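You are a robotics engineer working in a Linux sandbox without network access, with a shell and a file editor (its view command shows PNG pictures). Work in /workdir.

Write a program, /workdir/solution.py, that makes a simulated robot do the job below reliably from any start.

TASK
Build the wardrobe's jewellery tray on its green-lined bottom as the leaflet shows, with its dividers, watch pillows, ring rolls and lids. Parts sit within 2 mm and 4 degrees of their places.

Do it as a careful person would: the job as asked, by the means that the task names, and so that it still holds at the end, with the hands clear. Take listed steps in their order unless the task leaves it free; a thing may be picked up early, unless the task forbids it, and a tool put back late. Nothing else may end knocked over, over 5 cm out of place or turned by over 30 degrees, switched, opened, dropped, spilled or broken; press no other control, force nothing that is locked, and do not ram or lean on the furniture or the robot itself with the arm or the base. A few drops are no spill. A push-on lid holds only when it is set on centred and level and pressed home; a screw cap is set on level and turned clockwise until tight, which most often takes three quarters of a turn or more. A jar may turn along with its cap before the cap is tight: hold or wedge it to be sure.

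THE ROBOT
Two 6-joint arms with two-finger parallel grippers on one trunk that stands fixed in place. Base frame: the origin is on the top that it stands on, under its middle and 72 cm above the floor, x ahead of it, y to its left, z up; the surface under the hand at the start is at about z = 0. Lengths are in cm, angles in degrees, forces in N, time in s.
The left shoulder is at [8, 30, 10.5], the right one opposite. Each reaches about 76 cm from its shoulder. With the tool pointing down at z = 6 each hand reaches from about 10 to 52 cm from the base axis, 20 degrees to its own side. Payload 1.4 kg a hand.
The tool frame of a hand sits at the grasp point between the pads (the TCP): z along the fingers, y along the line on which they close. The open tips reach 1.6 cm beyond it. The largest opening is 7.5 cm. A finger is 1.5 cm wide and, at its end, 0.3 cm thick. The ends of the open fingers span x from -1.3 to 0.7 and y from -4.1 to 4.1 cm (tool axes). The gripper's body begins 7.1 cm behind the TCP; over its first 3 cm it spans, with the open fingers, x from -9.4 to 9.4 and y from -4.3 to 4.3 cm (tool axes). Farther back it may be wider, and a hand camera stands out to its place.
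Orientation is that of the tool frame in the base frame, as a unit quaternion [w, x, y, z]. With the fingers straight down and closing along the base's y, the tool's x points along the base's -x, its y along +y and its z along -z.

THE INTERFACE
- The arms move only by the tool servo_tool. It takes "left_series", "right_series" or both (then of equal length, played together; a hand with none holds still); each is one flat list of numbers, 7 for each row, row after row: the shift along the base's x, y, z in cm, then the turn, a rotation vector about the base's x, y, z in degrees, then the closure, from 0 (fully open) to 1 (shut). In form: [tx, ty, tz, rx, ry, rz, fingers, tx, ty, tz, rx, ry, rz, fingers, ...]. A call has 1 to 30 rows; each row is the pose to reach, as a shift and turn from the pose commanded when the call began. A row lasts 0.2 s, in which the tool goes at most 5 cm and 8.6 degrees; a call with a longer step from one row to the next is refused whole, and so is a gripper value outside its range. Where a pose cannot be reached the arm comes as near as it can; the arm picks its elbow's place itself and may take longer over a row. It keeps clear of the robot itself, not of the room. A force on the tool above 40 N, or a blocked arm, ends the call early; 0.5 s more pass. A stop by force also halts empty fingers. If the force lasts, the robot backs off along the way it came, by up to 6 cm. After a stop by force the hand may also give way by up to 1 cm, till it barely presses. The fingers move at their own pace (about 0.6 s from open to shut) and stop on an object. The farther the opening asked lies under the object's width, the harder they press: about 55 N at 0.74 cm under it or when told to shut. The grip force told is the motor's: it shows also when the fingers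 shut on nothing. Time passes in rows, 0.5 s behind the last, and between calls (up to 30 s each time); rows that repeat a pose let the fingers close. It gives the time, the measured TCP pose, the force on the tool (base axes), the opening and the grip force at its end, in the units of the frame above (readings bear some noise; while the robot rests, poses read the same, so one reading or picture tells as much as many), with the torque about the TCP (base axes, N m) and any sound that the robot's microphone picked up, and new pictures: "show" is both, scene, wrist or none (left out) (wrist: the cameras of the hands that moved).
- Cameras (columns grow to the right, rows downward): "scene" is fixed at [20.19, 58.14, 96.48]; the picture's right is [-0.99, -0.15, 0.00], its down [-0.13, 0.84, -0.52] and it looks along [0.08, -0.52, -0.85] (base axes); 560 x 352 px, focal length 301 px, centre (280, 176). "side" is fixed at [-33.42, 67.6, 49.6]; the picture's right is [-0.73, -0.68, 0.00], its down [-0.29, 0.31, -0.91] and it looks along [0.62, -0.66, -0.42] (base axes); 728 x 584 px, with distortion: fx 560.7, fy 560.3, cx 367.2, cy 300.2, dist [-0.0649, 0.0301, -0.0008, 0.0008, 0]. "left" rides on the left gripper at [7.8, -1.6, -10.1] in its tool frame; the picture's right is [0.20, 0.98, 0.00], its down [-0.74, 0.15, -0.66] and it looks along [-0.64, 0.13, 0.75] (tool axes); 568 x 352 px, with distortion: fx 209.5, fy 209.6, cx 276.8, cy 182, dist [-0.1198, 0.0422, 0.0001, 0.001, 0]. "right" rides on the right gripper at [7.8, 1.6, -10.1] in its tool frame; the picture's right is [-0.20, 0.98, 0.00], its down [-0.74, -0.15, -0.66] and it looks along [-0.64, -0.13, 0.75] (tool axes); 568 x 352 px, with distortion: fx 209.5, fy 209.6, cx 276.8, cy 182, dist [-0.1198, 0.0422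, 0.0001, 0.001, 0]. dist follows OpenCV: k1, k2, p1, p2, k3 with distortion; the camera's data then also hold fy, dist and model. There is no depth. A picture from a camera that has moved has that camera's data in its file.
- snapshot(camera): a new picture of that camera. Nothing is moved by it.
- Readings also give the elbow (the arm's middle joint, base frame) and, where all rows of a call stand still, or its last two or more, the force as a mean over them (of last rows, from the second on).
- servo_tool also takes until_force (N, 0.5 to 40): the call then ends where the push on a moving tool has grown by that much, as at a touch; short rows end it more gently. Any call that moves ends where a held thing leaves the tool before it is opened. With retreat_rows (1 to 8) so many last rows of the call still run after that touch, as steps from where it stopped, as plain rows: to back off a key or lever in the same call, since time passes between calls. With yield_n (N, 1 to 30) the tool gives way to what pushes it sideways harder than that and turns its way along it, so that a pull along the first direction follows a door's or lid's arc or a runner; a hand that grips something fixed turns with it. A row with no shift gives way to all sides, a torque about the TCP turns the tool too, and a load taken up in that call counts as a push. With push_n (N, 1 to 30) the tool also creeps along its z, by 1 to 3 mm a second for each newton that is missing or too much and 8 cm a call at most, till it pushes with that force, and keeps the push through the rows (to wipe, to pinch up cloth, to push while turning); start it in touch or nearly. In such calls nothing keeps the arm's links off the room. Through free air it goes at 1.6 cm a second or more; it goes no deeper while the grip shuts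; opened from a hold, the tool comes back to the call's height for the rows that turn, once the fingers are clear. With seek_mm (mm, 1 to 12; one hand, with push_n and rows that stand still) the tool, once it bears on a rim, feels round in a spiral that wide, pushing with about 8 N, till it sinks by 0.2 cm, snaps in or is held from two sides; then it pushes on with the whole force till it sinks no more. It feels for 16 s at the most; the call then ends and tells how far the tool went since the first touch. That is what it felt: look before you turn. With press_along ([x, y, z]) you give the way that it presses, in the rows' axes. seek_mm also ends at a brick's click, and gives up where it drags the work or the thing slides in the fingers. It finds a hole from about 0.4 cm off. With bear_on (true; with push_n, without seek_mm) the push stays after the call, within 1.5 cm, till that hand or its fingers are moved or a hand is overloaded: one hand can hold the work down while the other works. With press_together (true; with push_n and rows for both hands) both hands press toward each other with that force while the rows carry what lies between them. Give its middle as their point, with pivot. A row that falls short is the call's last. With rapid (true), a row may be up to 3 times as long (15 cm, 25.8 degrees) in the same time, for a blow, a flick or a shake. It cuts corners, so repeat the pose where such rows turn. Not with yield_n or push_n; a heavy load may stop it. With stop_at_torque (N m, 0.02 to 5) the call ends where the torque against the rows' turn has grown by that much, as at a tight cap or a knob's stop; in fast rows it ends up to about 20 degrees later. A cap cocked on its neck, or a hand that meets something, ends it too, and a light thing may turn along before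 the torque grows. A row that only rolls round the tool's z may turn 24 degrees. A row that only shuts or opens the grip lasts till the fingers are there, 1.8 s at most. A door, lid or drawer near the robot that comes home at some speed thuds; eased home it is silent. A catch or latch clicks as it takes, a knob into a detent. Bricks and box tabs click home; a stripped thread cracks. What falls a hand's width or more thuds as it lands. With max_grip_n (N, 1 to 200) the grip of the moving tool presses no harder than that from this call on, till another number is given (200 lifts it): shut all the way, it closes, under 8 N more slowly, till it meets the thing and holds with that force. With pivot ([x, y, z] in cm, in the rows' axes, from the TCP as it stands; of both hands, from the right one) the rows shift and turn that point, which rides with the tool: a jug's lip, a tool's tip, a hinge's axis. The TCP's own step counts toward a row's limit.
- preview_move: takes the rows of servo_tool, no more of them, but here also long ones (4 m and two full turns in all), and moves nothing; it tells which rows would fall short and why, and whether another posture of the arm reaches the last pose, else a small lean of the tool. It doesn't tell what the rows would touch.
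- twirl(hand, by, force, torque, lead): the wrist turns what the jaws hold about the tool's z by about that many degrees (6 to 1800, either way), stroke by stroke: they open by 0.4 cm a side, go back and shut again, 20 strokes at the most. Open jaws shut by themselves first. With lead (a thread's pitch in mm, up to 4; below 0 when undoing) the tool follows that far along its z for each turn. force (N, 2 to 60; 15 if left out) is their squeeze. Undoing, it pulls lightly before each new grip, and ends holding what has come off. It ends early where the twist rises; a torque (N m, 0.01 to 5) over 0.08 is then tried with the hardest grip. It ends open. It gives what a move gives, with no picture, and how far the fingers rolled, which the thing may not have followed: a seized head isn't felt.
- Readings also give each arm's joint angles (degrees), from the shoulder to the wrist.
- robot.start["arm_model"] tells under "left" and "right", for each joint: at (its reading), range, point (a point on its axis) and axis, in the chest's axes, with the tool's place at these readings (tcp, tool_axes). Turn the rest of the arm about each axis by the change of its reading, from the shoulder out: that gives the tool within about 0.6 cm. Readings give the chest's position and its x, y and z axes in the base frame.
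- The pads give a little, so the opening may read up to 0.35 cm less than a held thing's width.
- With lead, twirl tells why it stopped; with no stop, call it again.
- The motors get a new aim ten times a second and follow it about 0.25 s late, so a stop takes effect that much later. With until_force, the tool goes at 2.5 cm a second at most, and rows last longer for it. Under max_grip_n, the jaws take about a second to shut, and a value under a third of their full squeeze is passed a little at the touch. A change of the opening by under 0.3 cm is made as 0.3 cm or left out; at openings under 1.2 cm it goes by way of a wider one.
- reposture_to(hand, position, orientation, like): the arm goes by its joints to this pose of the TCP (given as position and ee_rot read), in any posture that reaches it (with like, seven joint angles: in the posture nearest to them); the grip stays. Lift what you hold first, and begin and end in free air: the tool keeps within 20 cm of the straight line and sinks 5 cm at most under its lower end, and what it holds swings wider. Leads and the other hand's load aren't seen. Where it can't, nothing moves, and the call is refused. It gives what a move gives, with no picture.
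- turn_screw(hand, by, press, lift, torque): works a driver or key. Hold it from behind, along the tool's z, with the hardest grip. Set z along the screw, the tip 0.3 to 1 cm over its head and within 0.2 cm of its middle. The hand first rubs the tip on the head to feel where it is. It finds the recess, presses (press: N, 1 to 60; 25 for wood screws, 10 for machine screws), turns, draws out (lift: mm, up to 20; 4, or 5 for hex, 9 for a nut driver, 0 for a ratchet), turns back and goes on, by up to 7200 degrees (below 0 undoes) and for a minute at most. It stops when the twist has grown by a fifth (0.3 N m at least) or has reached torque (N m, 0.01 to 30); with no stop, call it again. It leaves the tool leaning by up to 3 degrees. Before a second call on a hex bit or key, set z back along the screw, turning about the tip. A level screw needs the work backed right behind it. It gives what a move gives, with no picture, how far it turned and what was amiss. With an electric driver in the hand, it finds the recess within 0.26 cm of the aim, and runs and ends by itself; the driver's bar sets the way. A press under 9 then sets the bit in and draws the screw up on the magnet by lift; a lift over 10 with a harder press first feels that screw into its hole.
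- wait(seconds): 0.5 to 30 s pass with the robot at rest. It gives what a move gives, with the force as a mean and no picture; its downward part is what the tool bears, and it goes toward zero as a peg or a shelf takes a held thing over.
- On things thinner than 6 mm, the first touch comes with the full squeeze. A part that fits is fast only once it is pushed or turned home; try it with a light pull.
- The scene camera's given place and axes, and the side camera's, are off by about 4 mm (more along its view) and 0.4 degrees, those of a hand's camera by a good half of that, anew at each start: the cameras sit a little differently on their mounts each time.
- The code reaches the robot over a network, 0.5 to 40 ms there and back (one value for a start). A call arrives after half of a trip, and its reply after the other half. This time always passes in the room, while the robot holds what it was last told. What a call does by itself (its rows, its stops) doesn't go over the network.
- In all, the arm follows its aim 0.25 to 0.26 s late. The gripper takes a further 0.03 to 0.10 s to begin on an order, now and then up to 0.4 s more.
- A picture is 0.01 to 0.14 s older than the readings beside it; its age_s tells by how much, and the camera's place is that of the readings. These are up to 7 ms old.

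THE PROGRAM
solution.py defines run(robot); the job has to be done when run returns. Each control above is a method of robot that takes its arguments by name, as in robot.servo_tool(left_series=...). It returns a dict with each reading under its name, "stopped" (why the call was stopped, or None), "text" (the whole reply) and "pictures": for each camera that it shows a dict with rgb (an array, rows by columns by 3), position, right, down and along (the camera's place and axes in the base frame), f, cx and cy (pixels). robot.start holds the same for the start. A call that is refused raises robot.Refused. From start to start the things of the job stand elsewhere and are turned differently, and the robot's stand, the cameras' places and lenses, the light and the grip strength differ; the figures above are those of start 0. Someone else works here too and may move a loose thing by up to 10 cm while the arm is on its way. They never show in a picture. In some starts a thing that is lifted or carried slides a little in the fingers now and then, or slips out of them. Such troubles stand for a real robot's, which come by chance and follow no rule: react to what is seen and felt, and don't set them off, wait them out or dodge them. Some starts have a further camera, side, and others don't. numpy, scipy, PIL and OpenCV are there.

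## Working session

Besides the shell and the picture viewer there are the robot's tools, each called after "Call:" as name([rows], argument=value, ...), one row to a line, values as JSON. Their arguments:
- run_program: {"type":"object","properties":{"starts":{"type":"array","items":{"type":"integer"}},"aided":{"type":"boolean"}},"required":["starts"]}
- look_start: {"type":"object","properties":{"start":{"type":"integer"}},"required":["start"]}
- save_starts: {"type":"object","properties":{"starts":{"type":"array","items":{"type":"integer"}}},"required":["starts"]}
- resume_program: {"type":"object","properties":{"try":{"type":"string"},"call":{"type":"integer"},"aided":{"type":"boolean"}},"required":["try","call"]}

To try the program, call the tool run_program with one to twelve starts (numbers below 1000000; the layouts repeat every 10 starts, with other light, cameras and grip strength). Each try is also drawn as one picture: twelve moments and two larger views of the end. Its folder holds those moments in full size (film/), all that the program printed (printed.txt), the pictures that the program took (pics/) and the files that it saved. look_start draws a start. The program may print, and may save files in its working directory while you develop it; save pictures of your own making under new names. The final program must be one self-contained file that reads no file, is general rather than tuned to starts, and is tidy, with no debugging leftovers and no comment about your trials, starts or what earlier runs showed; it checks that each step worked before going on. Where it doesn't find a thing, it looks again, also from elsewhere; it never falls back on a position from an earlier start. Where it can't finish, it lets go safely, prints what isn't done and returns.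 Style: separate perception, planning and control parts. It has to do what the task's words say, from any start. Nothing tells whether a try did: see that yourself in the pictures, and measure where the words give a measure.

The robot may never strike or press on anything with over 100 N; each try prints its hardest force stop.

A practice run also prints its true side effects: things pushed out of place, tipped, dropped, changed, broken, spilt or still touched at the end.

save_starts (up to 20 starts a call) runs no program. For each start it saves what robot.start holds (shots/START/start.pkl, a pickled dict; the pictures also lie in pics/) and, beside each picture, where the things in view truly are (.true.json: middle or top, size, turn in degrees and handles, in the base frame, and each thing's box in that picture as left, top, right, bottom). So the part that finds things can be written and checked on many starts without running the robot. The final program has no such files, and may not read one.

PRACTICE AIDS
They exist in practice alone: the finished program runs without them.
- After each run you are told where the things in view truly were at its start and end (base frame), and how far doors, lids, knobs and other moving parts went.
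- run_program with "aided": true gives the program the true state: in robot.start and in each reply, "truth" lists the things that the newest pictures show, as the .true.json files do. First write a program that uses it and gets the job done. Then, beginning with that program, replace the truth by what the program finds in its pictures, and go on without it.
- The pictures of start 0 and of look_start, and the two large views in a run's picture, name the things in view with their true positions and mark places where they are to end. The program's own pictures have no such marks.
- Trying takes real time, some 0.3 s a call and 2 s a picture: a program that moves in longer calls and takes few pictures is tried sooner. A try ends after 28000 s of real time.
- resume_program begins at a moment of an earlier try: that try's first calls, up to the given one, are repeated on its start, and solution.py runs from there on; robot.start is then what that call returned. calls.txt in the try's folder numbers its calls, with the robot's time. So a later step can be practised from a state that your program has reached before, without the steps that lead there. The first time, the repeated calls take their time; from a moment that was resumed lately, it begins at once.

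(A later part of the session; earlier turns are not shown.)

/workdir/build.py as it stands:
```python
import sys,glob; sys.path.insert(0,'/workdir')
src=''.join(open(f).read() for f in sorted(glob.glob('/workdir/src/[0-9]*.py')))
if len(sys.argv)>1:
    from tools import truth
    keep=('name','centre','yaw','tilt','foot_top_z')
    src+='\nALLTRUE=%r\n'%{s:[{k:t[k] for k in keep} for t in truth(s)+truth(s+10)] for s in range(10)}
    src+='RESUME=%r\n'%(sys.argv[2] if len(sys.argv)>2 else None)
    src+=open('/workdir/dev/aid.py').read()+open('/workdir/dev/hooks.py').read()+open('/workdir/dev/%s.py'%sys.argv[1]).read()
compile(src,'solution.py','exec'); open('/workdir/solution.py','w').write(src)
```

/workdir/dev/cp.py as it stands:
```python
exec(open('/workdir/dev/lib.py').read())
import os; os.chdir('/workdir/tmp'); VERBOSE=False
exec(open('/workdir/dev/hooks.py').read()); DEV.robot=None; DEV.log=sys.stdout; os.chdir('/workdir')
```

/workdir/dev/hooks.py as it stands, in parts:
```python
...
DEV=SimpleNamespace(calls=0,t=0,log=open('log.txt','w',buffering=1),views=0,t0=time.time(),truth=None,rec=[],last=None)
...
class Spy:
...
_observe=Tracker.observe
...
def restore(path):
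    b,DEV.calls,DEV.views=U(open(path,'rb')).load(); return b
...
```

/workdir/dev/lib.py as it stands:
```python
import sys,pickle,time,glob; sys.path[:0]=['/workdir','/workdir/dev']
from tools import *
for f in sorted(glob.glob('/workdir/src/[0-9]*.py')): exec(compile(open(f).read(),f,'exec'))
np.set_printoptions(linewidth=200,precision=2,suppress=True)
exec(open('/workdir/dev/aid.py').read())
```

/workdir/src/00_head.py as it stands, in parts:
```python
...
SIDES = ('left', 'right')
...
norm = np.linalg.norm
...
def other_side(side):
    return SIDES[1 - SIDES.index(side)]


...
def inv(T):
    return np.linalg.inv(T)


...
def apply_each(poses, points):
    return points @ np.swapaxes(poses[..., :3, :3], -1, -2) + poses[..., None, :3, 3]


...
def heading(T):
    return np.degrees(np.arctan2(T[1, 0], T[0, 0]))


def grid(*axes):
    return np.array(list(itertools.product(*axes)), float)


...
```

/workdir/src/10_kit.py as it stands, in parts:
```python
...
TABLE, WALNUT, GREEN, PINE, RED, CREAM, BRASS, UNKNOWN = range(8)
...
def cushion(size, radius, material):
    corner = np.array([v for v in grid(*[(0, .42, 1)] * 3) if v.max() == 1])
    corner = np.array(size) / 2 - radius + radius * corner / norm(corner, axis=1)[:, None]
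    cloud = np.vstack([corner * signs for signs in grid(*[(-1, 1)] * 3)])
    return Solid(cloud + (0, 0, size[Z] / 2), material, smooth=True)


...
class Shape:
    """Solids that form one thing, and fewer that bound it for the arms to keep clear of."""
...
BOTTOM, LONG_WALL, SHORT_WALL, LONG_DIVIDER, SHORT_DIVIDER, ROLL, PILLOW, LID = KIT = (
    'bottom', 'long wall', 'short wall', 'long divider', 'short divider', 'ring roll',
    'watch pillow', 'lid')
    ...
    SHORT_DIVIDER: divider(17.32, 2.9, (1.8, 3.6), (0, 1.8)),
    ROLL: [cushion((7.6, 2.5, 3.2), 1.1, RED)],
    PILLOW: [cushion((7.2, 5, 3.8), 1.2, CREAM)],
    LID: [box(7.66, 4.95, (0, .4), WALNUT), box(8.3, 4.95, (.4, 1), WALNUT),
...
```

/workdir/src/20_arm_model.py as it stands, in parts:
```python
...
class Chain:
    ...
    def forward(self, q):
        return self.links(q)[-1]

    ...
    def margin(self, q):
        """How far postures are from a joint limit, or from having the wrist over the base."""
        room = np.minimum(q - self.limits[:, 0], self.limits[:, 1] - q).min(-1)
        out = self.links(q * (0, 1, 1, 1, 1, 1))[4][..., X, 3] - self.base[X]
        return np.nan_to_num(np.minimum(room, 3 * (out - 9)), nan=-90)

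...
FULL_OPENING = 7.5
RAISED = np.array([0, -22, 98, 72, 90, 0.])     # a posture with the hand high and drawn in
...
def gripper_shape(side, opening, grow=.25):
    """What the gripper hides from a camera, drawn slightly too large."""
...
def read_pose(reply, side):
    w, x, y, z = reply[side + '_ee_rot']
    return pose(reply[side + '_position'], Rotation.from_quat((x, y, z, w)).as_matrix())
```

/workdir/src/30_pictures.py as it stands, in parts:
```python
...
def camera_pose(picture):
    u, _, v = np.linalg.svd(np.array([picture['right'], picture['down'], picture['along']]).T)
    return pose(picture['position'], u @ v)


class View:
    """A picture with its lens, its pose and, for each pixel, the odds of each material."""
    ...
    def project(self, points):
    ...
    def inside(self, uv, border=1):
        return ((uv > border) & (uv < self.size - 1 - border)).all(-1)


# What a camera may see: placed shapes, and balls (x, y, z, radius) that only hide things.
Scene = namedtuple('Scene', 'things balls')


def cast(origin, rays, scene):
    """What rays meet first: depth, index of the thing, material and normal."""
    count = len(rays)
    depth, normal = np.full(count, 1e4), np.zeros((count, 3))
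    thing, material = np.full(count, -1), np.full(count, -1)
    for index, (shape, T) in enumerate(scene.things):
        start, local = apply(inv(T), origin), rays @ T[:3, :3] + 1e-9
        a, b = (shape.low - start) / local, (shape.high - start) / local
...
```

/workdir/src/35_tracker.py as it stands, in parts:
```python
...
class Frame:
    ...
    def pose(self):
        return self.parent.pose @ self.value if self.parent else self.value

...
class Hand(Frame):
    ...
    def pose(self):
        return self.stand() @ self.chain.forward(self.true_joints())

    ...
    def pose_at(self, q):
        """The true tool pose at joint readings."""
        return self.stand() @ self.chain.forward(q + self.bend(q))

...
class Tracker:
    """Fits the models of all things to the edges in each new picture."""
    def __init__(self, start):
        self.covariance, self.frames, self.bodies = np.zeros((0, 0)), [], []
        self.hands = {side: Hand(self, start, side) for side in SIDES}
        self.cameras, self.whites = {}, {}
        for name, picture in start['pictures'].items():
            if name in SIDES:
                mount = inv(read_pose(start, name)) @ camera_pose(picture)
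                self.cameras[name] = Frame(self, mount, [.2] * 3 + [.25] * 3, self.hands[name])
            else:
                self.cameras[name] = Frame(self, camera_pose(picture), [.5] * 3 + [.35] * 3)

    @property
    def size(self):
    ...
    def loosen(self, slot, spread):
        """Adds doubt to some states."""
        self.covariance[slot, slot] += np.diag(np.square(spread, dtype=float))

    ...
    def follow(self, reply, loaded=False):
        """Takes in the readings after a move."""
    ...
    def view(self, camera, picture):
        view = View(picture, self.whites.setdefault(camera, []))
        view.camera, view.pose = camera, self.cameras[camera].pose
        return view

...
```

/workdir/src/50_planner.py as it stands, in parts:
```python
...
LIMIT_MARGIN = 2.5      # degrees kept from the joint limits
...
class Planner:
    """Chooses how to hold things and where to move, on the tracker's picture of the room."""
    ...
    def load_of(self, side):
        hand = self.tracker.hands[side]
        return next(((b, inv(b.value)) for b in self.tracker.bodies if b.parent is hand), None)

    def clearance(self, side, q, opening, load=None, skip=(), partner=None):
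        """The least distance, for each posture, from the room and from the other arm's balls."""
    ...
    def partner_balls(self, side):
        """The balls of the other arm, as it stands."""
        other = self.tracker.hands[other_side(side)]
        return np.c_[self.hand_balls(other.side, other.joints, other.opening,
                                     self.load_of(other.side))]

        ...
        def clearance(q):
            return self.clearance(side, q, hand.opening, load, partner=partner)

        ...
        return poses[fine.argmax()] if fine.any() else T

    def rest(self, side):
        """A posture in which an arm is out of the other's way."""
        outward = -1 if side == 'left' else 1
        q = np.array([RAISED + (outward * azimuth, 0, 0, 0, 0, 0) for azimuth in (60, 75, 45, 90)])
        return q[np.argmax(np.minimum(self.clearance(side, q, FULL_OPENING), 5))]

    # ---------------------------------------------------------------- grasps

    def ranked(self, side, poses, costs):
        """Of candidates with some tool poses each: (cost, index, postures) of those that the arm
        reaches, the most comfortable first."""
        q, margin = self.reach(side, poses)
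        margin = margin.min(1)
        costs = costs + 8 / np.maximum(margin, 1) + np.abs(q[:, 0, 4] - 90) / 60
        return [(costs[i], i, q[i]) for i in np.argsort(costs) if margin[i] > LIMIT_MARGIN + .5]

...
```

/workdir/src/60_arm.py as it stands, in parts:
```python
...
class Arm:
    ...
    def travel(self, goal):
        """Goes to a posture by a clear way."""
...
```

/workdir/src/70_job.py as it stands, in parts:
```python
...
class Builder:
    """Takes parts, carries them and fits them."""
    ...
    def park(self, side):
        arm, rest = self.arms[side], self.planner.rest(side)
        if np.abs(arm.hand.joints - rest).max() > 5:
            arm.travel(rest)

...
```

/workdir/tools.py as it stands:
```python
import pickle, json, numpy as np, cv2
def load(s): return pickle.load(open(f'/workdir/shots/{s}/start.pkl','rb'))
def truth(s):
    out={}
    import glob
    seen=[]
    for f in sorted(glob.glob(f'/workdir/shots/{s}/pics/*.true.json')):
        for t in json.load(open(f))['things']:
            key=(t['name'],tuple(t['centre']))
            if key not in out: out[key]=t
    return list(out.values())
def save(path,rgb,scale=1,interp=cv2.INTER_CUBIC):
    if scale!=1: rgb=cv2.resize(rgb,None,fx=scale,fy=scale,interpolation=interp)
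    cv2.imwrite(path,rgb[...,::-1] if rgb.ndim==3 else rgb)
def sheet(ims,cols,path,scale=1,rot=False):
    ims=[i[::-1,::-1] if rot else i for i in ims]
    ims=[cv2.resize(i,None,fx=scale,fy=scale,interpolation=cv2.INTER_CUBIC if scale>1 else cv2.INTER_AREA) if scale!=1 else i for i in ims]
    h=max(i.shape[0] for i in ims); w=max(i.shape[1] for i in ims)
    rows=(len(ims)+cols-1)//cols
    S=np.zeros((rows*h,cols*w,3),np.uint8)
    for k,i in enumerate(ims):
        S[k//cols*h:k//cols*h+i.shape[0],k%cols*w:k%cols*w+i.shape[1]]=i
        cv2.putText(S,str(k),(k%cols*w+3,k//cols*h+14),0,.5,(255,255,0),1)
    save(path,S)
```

View /workdir/tmp/a.png

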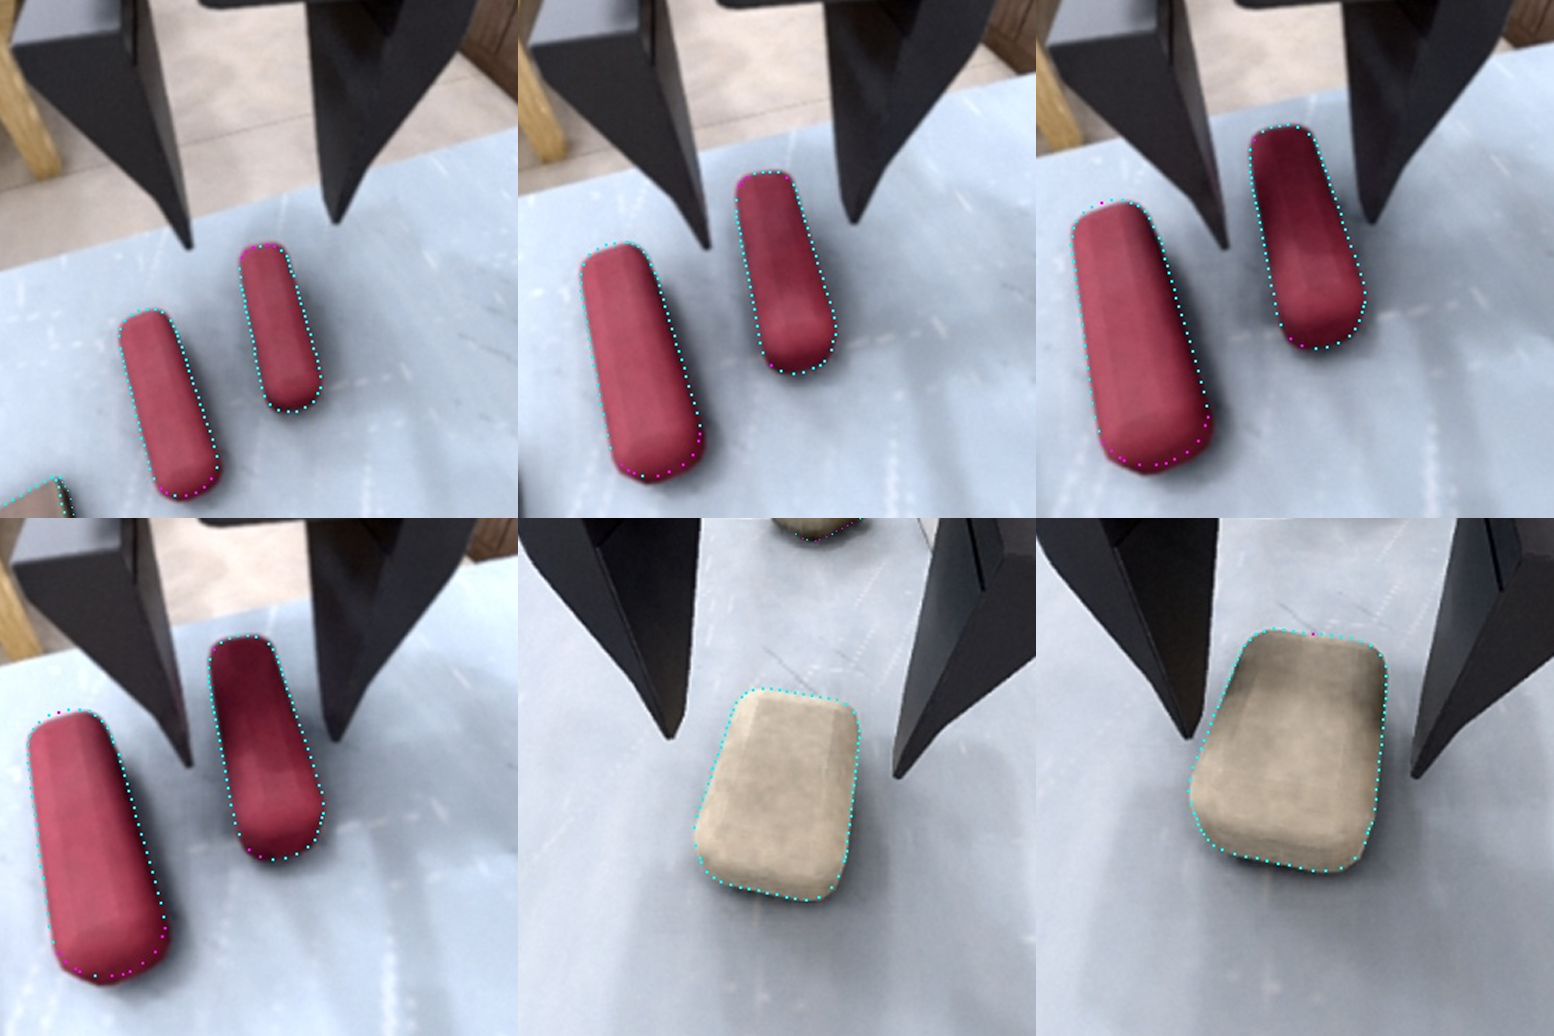

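```bash
cd /workdir; df -h . | tail -1; d=runs/010_start0; ls $d/pics | sort -n | sed -n '1,4p;70,80p' | tr '\n' ' '; cat $d/pics/158_left.json | head -c 700; cat > dev/t12.py <<'EOF'
exec(open('/workdir/dev/cp.py').read())
import json
d='runs/010_start0'; files=sorted(glob.glob(d+'/pics/*.png'),key=lambda f:int(f.split('/')[-1].split('_')[0]))
files=[f for f in files if 'left' in f or 'right' in f]
st=load(0); mount={s:inv(read_pose(st,s))@camera_pose(st['pictures'][s]) for s in SIDES}
def pic(k):
    f=files[k-60+len(files)-115]; j=json.load(open(f[:-4]+'.json')); j['rgb']=cv2.imread(f)[...,::-1]; return f.split('_')[-1][:-4],j
def test(cp,kind,views,shape):
    b=restore(d+'/cp/%s.pkl'%cp); tr=b.tracker; bs=[x for x in tr.bodies if x.kind==kind and x.place is None]
    for x in bs: x.shape=shape; tr.loosen(x.slot,[.4,.4,.02,.3,.3,2.5])
    out=[]
    for k in views:
        side,p=pic(k); h=tr.hands[side]; T=camera_pose(p)@inv(mount[side]); h.opening={ROLL:4.5,PILLOW:7}[kind]
        r={}
        for s in SIDES:
            U_=T if s==side else tr.hands[s].chain.forward(tr.hands[s].joints); q=Rotation.from_matrix(U_[:3,:3]).as_quat()
            r.update({s+'_position':U_[:3,3],s+'_ee_rot':np.roll(q,1),s+'_gripper_width':tr.hands[s].opening})
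        tr.follow(r); sup=_observe(tr,tr.view(side,p)); out+=[sup[x].share for x in bs if sup[x].expected>15]
    return np.mean(out),bs[0].middle
for cp,kind,views,size,m,rs in (('0209',ROLL,(95,96,97,98),(7.6,2.5,3.2),RED,(.5,.6,.7,.8,.9,1.1)),('0278',PILLOW,(126,127,128,129),(7.2,5,3.8),CREAM,(.9,1,1.1,1.2,1.3,1.4))):
    for r in rs: print(kind,r,*test(cp,kind,views,Shape([cushion(size,r,m)])))
EOF
python dev/t12.py 2>&1 | tail -14
```

```text
/dev/vda        252G  2.0G   80G   3% /
158_left.json 158_left.png 161_left.json 161_left.png 242_right.png 247_right.json 247_right.png 250_right.json 250_right.png 252_right.json 252_right.png 254_right.json 254_right.png 256_right.json 256_right.png {"position": [10.44, -6.39, 17.85], "right": [-0.5466, 0.836, -0.0463], "down": [0.6195, 0.441, 0.6493], "along": [0.5633, 0.3263, -0.7591], "f": 209.5, "cx": 276.8, "cy": 182.0, "fy": 209.6, "dist": [-0.1198, 0.0422, 0.0001, 0.001, 0], "model": "radial", "age_s": 0.026}ring roll 0.5 0.8343731481150791 [ 28.83 -53.7    1.64]
ring roll 0.6 0.9130579425643387 [ 28.83 -53.71   1.63]
ring roll 0.7 0.9635197687890584 [ 28.86 -53.68   1.63]
ring roll 0.8 0.9886012670116938 [ 28.92 -53.61   1.64]
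ring roll 0.9 0.9827296349680101 [ 29.   -53.53   1.66]
ring roll 1.1 0.8683983096139315 [ 29.1  -53.41   1.68]
watch pillow 0.9 0.9035104122672994 [55.61 31.17  1.87]
watch pillow 1 0.9375340287584368 [55.57 31.19  1.87]
watch pillow 1.1 0.9544276516785791 [55.53 31.21  1.89]
watch pillow 1.2 0.9364194649322035 [55.5  31.17  1.9 ]
watch pillow 1.3 0.9008469129711483 [55.48 31.17  1.91]
watch pillow 1.4 0.8504261719834428 [55.45 31.18  1.92]
```

```bash
cd /workdir; sed -i 's/cushion((7.6, 2.5, 3.2), 1.1, RED)/cushion((7.6, 2.5, 3.2), .83, RED)/; s/cushion((7.2, 5, 3.8), 1.2, CREAM)/cushion((7.2, 5, 3.8), 1.1, CREAM)/' src/10_kit.py; cat > dev/t13.py <<'EOF'
exec(open('/workdir/dev/lib.py').read())
ims=[load(s)['pictures']['scene']['rgb'] for s in (1,2,3,4,5,6,7,8,9)]
sheet(ims,3,'tmp/a.png',1.15,rot=True)
print([('side' in load(s)['pictures']) for s in range(20)])
EOF
python dev/t13.py
```

```text
[True, True, True, True, True, True, True, True, True, True, True, True, True, True, True, True, True, True, True, True]
```

View /workdir/tmp/a.png

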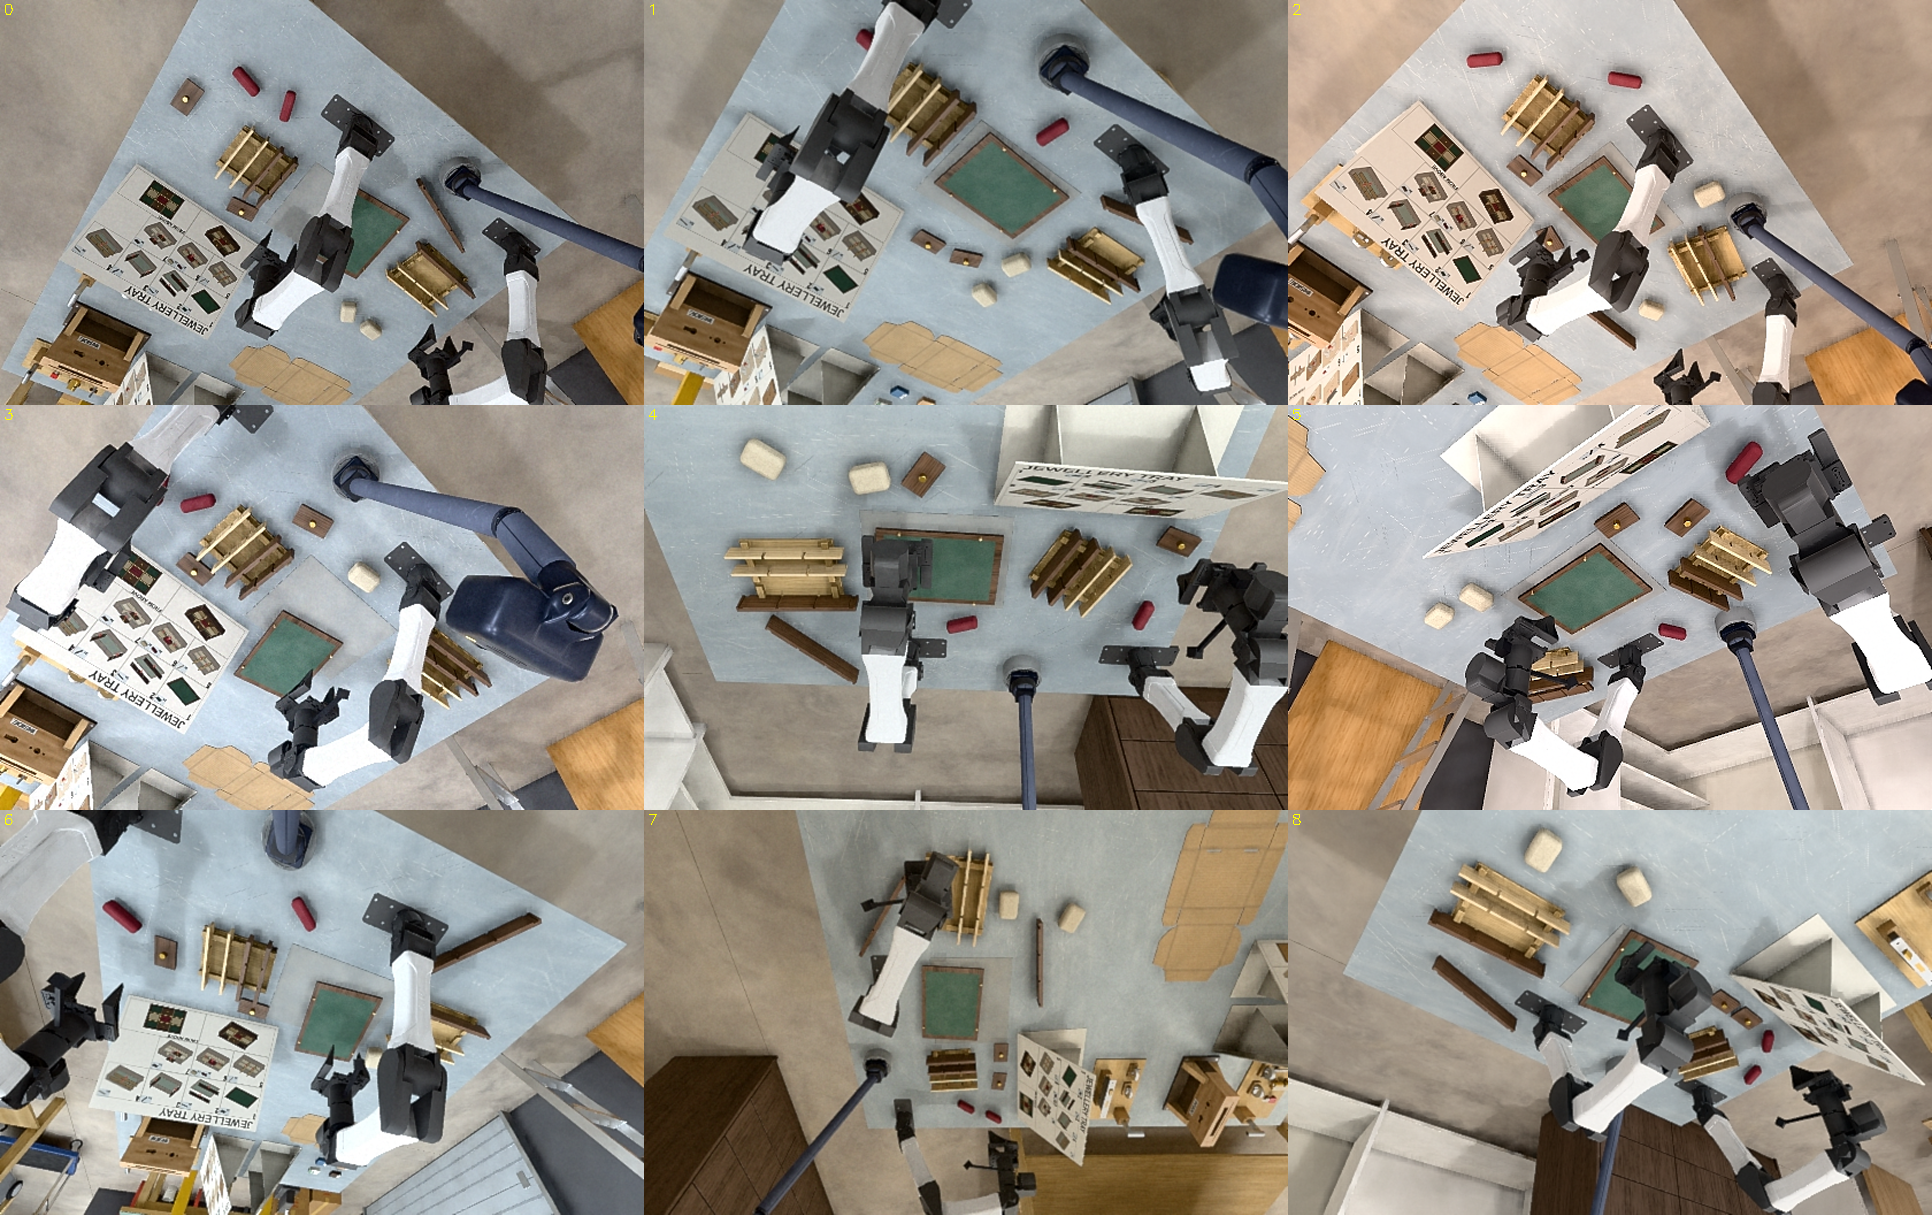

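```bash
cd /workdir; python - <<'EOF'
p='/workdir/src/50_planner.py'; s=open(p).read()
s=s.replace('''    # ---------------------------------------------------------------- grasps
''','''    def viewpoint(self, side, target, lowest, unlike=()):
        """A posture, with the fingers above a height, from which a hand's camera sees the
        surroundings of a point closely and steeply, and not from where it has before."""
        hand, lens = self.tracker.hands[side], self.tracker.lenses[side]
        azimuth = heading(pose(rotation=np.outer(np.subtract(target, hand.chain.base), (1, 0, 0))))
        q = self.rng.uniform((-45 - azimuth, -45, 40, 55, 30, -112), (45 - azimuth, 50, 135, 84, 150, 112),
                             (5000, 6))
        tools = hand.pose_at(q)
        fine = (tools[:, Z, 3] > lowest) & (hand.chain.margin(q) > LIMIT_MARGIN)
        q, cameras = q[fine], tools[fine] @ self.tracker.cameras[side].value
        points = target + grid((-12, -4, 4, 12), (-12, -4, 4, 12), (0,))
        rays = cameras[:, None, :3, 3] - points
        merit = (lens.shows(apply_each(inv(cameras), points)) * rays[..., Z] ** 2
                 / norm(rays, axis=2) ** 3).mean(1)
        for place in unlike:
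            merit *= np.minimum(1, norm(cameras[:, :3, 3] - place, axis=1) / 20)
        q = q[np.argsort(-merit / (1 + np.abs(q - hand.joints).sum(1) / 2000))[:60]]
        room = self.clearance(side, q, hand.opening, self.load_of(side), (), self.partner_balls(side))
        return q[np.argmax(np.minimum(room, 4))]

    # ---------------------------------------------------------------- grasps
''')
open(p,'w').write(s)
p='/workdir/src/30_pictures.py'; s=open(p).read()
s=s.replace('''        return ((uv > border) & (uv < self.size - 1 - border)).all(-1)
''','''        return ((uv > border) & (uv < self.size - 1 - border)).all(-1)

    def hide(self, scene, stride=6):
        """Marks the pixels that the things of a scene cover, and some around them."""
        uv = np.moveaxis(np.mgrid[:self.size[1]:stride, :self.size[0]:stride][::-1], 0, -1) + stride / 2
        covered = cast(self.pose[:3, 3], self.rays(uv), scene)[2].reshape(uv.shape[:2]) >= 0
        self.clear = ~ndimage.binary_dilation(covered).repeat(stride, 0).repeat(stride, 1)

    def shows(self, points):
        """Whether points are in the picture and not hidden."""
        uv, depth = self.project(points)
        u, v = np.moveaxis(np.clip(uv, 0, self.size - 1).astype(int), -1, 0)
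        return self.inside(uv) & (depth > 2) & self.clear[v, u]
''')
open(p,'w').write(s)
p='/workdir/src/35_tracker.py'; s=open(p).read()
s=s.replace("self.cameras, self.whites = {}, {}","self.cameras, self.lenses, self.whites = {}, {}, {}")
s=s.replace('''self.hands[name])
''','''self.hands[name])
                lens = self.lenses[name] = View(picture, [])
                lens.pose = np.eye(4)
                lens.hide(Scene([(gripper_shape(name, FULL_OPENING), inv(mount))], np.zeros((0, 4))))
''')
open(p,'w').write(s)
EOF
cat > dev/t14.py <<'EOF'
exec(open('/workdir/dev/lib.py').read())
st=load(0); tr=Tracker(st); pl=Planner(tr)
for side,sg in (('left',1),('right',-1)):
    tr.hands[other_side(side)].joints=pl.rest(other_side(side))
    for tg in ((14,12),(42,12),(40,42),(14,54)):
        t=time.time(); q=pl.viewpoint(side,np.array([tg[0],sg*tg[1],0]),18); h=tr.hands[side]; h.joints=q; C=tr.cameras[side].pose
        print(side,tg,q.round(),'tcp',h.pose[:3,3].round(),'cam',C[:3,3].round(),C[:3,2],round(time.time()-t,1))
EOF
python dev/t14.py
```

```text
left (14, 12) [57.  1. 96. 80. 67. 37.] tcp [12.  4. 18.] cam [ 8.  8. 29.] [ 0.41 -0.32 -0.85] 0.0
left (42, 12) [  3.  -4. 100.  65.  65.  74.] tcp [36. 17. 20.] cam [31. 15. 32.] [ 0.37  0.25 -0.9 ] 0.0
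left (40, 42) [-37.  -5. 103.  61.  70.  99.] tcp [39. 42. 20.] cam [39. 38. 32.] [-0.09  0.33 -0.94] 0.0
left (14, 54) [-95.   3.  88.  81.  64.  49.] tcp [14. 59. 21.] cam [16. 54. 33.] [-0.23  0.42 -0.88] 0.0
right (14, 12) [-29. -37. 120.  70. 103. -89.] tcp [ 19. -13.  20.] cam [ 13. -11.  31.] [ 0.47 -0.27 -0.84] 0.0
right (42, 12) [  3.  14.  75.  76. 118. -69.] tcp [ 43. -21.  22.] cam [ 39. -18.  34.] [ 0.34 -0.24 -0.91] 0.0
right (40, 42) [ 38.  -0.  95.  59. 100. -93.] tcp [ 40. -47.  20.] cam [ 41. -41.  31.] [-0.13 -0.52 -0.84] 0.0
right (14, 54) [102. -15. 118.  58. 127. -75.] tcp [ 14. -57.  19.] cam [ 15. -53.  31.] [-0.14 -0.33 -0.93] 0.0
```

```bash
cd /workdir; cat > dev/run_survey.py <<'EOF'
VERBOSE=False
def run(robot):
    DEV.robot=robot=Spy(robot); b=Builder(robot); out=[]
    def snap(c):
        r=robot.snapshot(camera=c); out.append((c,{k:v for k,v in r.items() if k not in ('text',)}))
    for side in SIDES: b.arms[side].travel(np.r_[b.arms[side].hand.joints[0],RAISED[1:]]); b.park(side)
    for c in robot.start['pictures']:
        if c not in SIDES: snap(c)
    for side,sg in (('left',1),('right',-1)):
        for tg in ((14,54),(40,42),(42,12),(14,12)):
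            b.arms[side].travel(b.planner.viewpoint(side,np.array([tg[0],sg*tg[1],0]),18)); snap(side)
        b.park(side)
    pickle.dump((robot.start,out),open('survey.pkl','wb'))
EOF
python build.py run_survey
```

```text
(no output)
```

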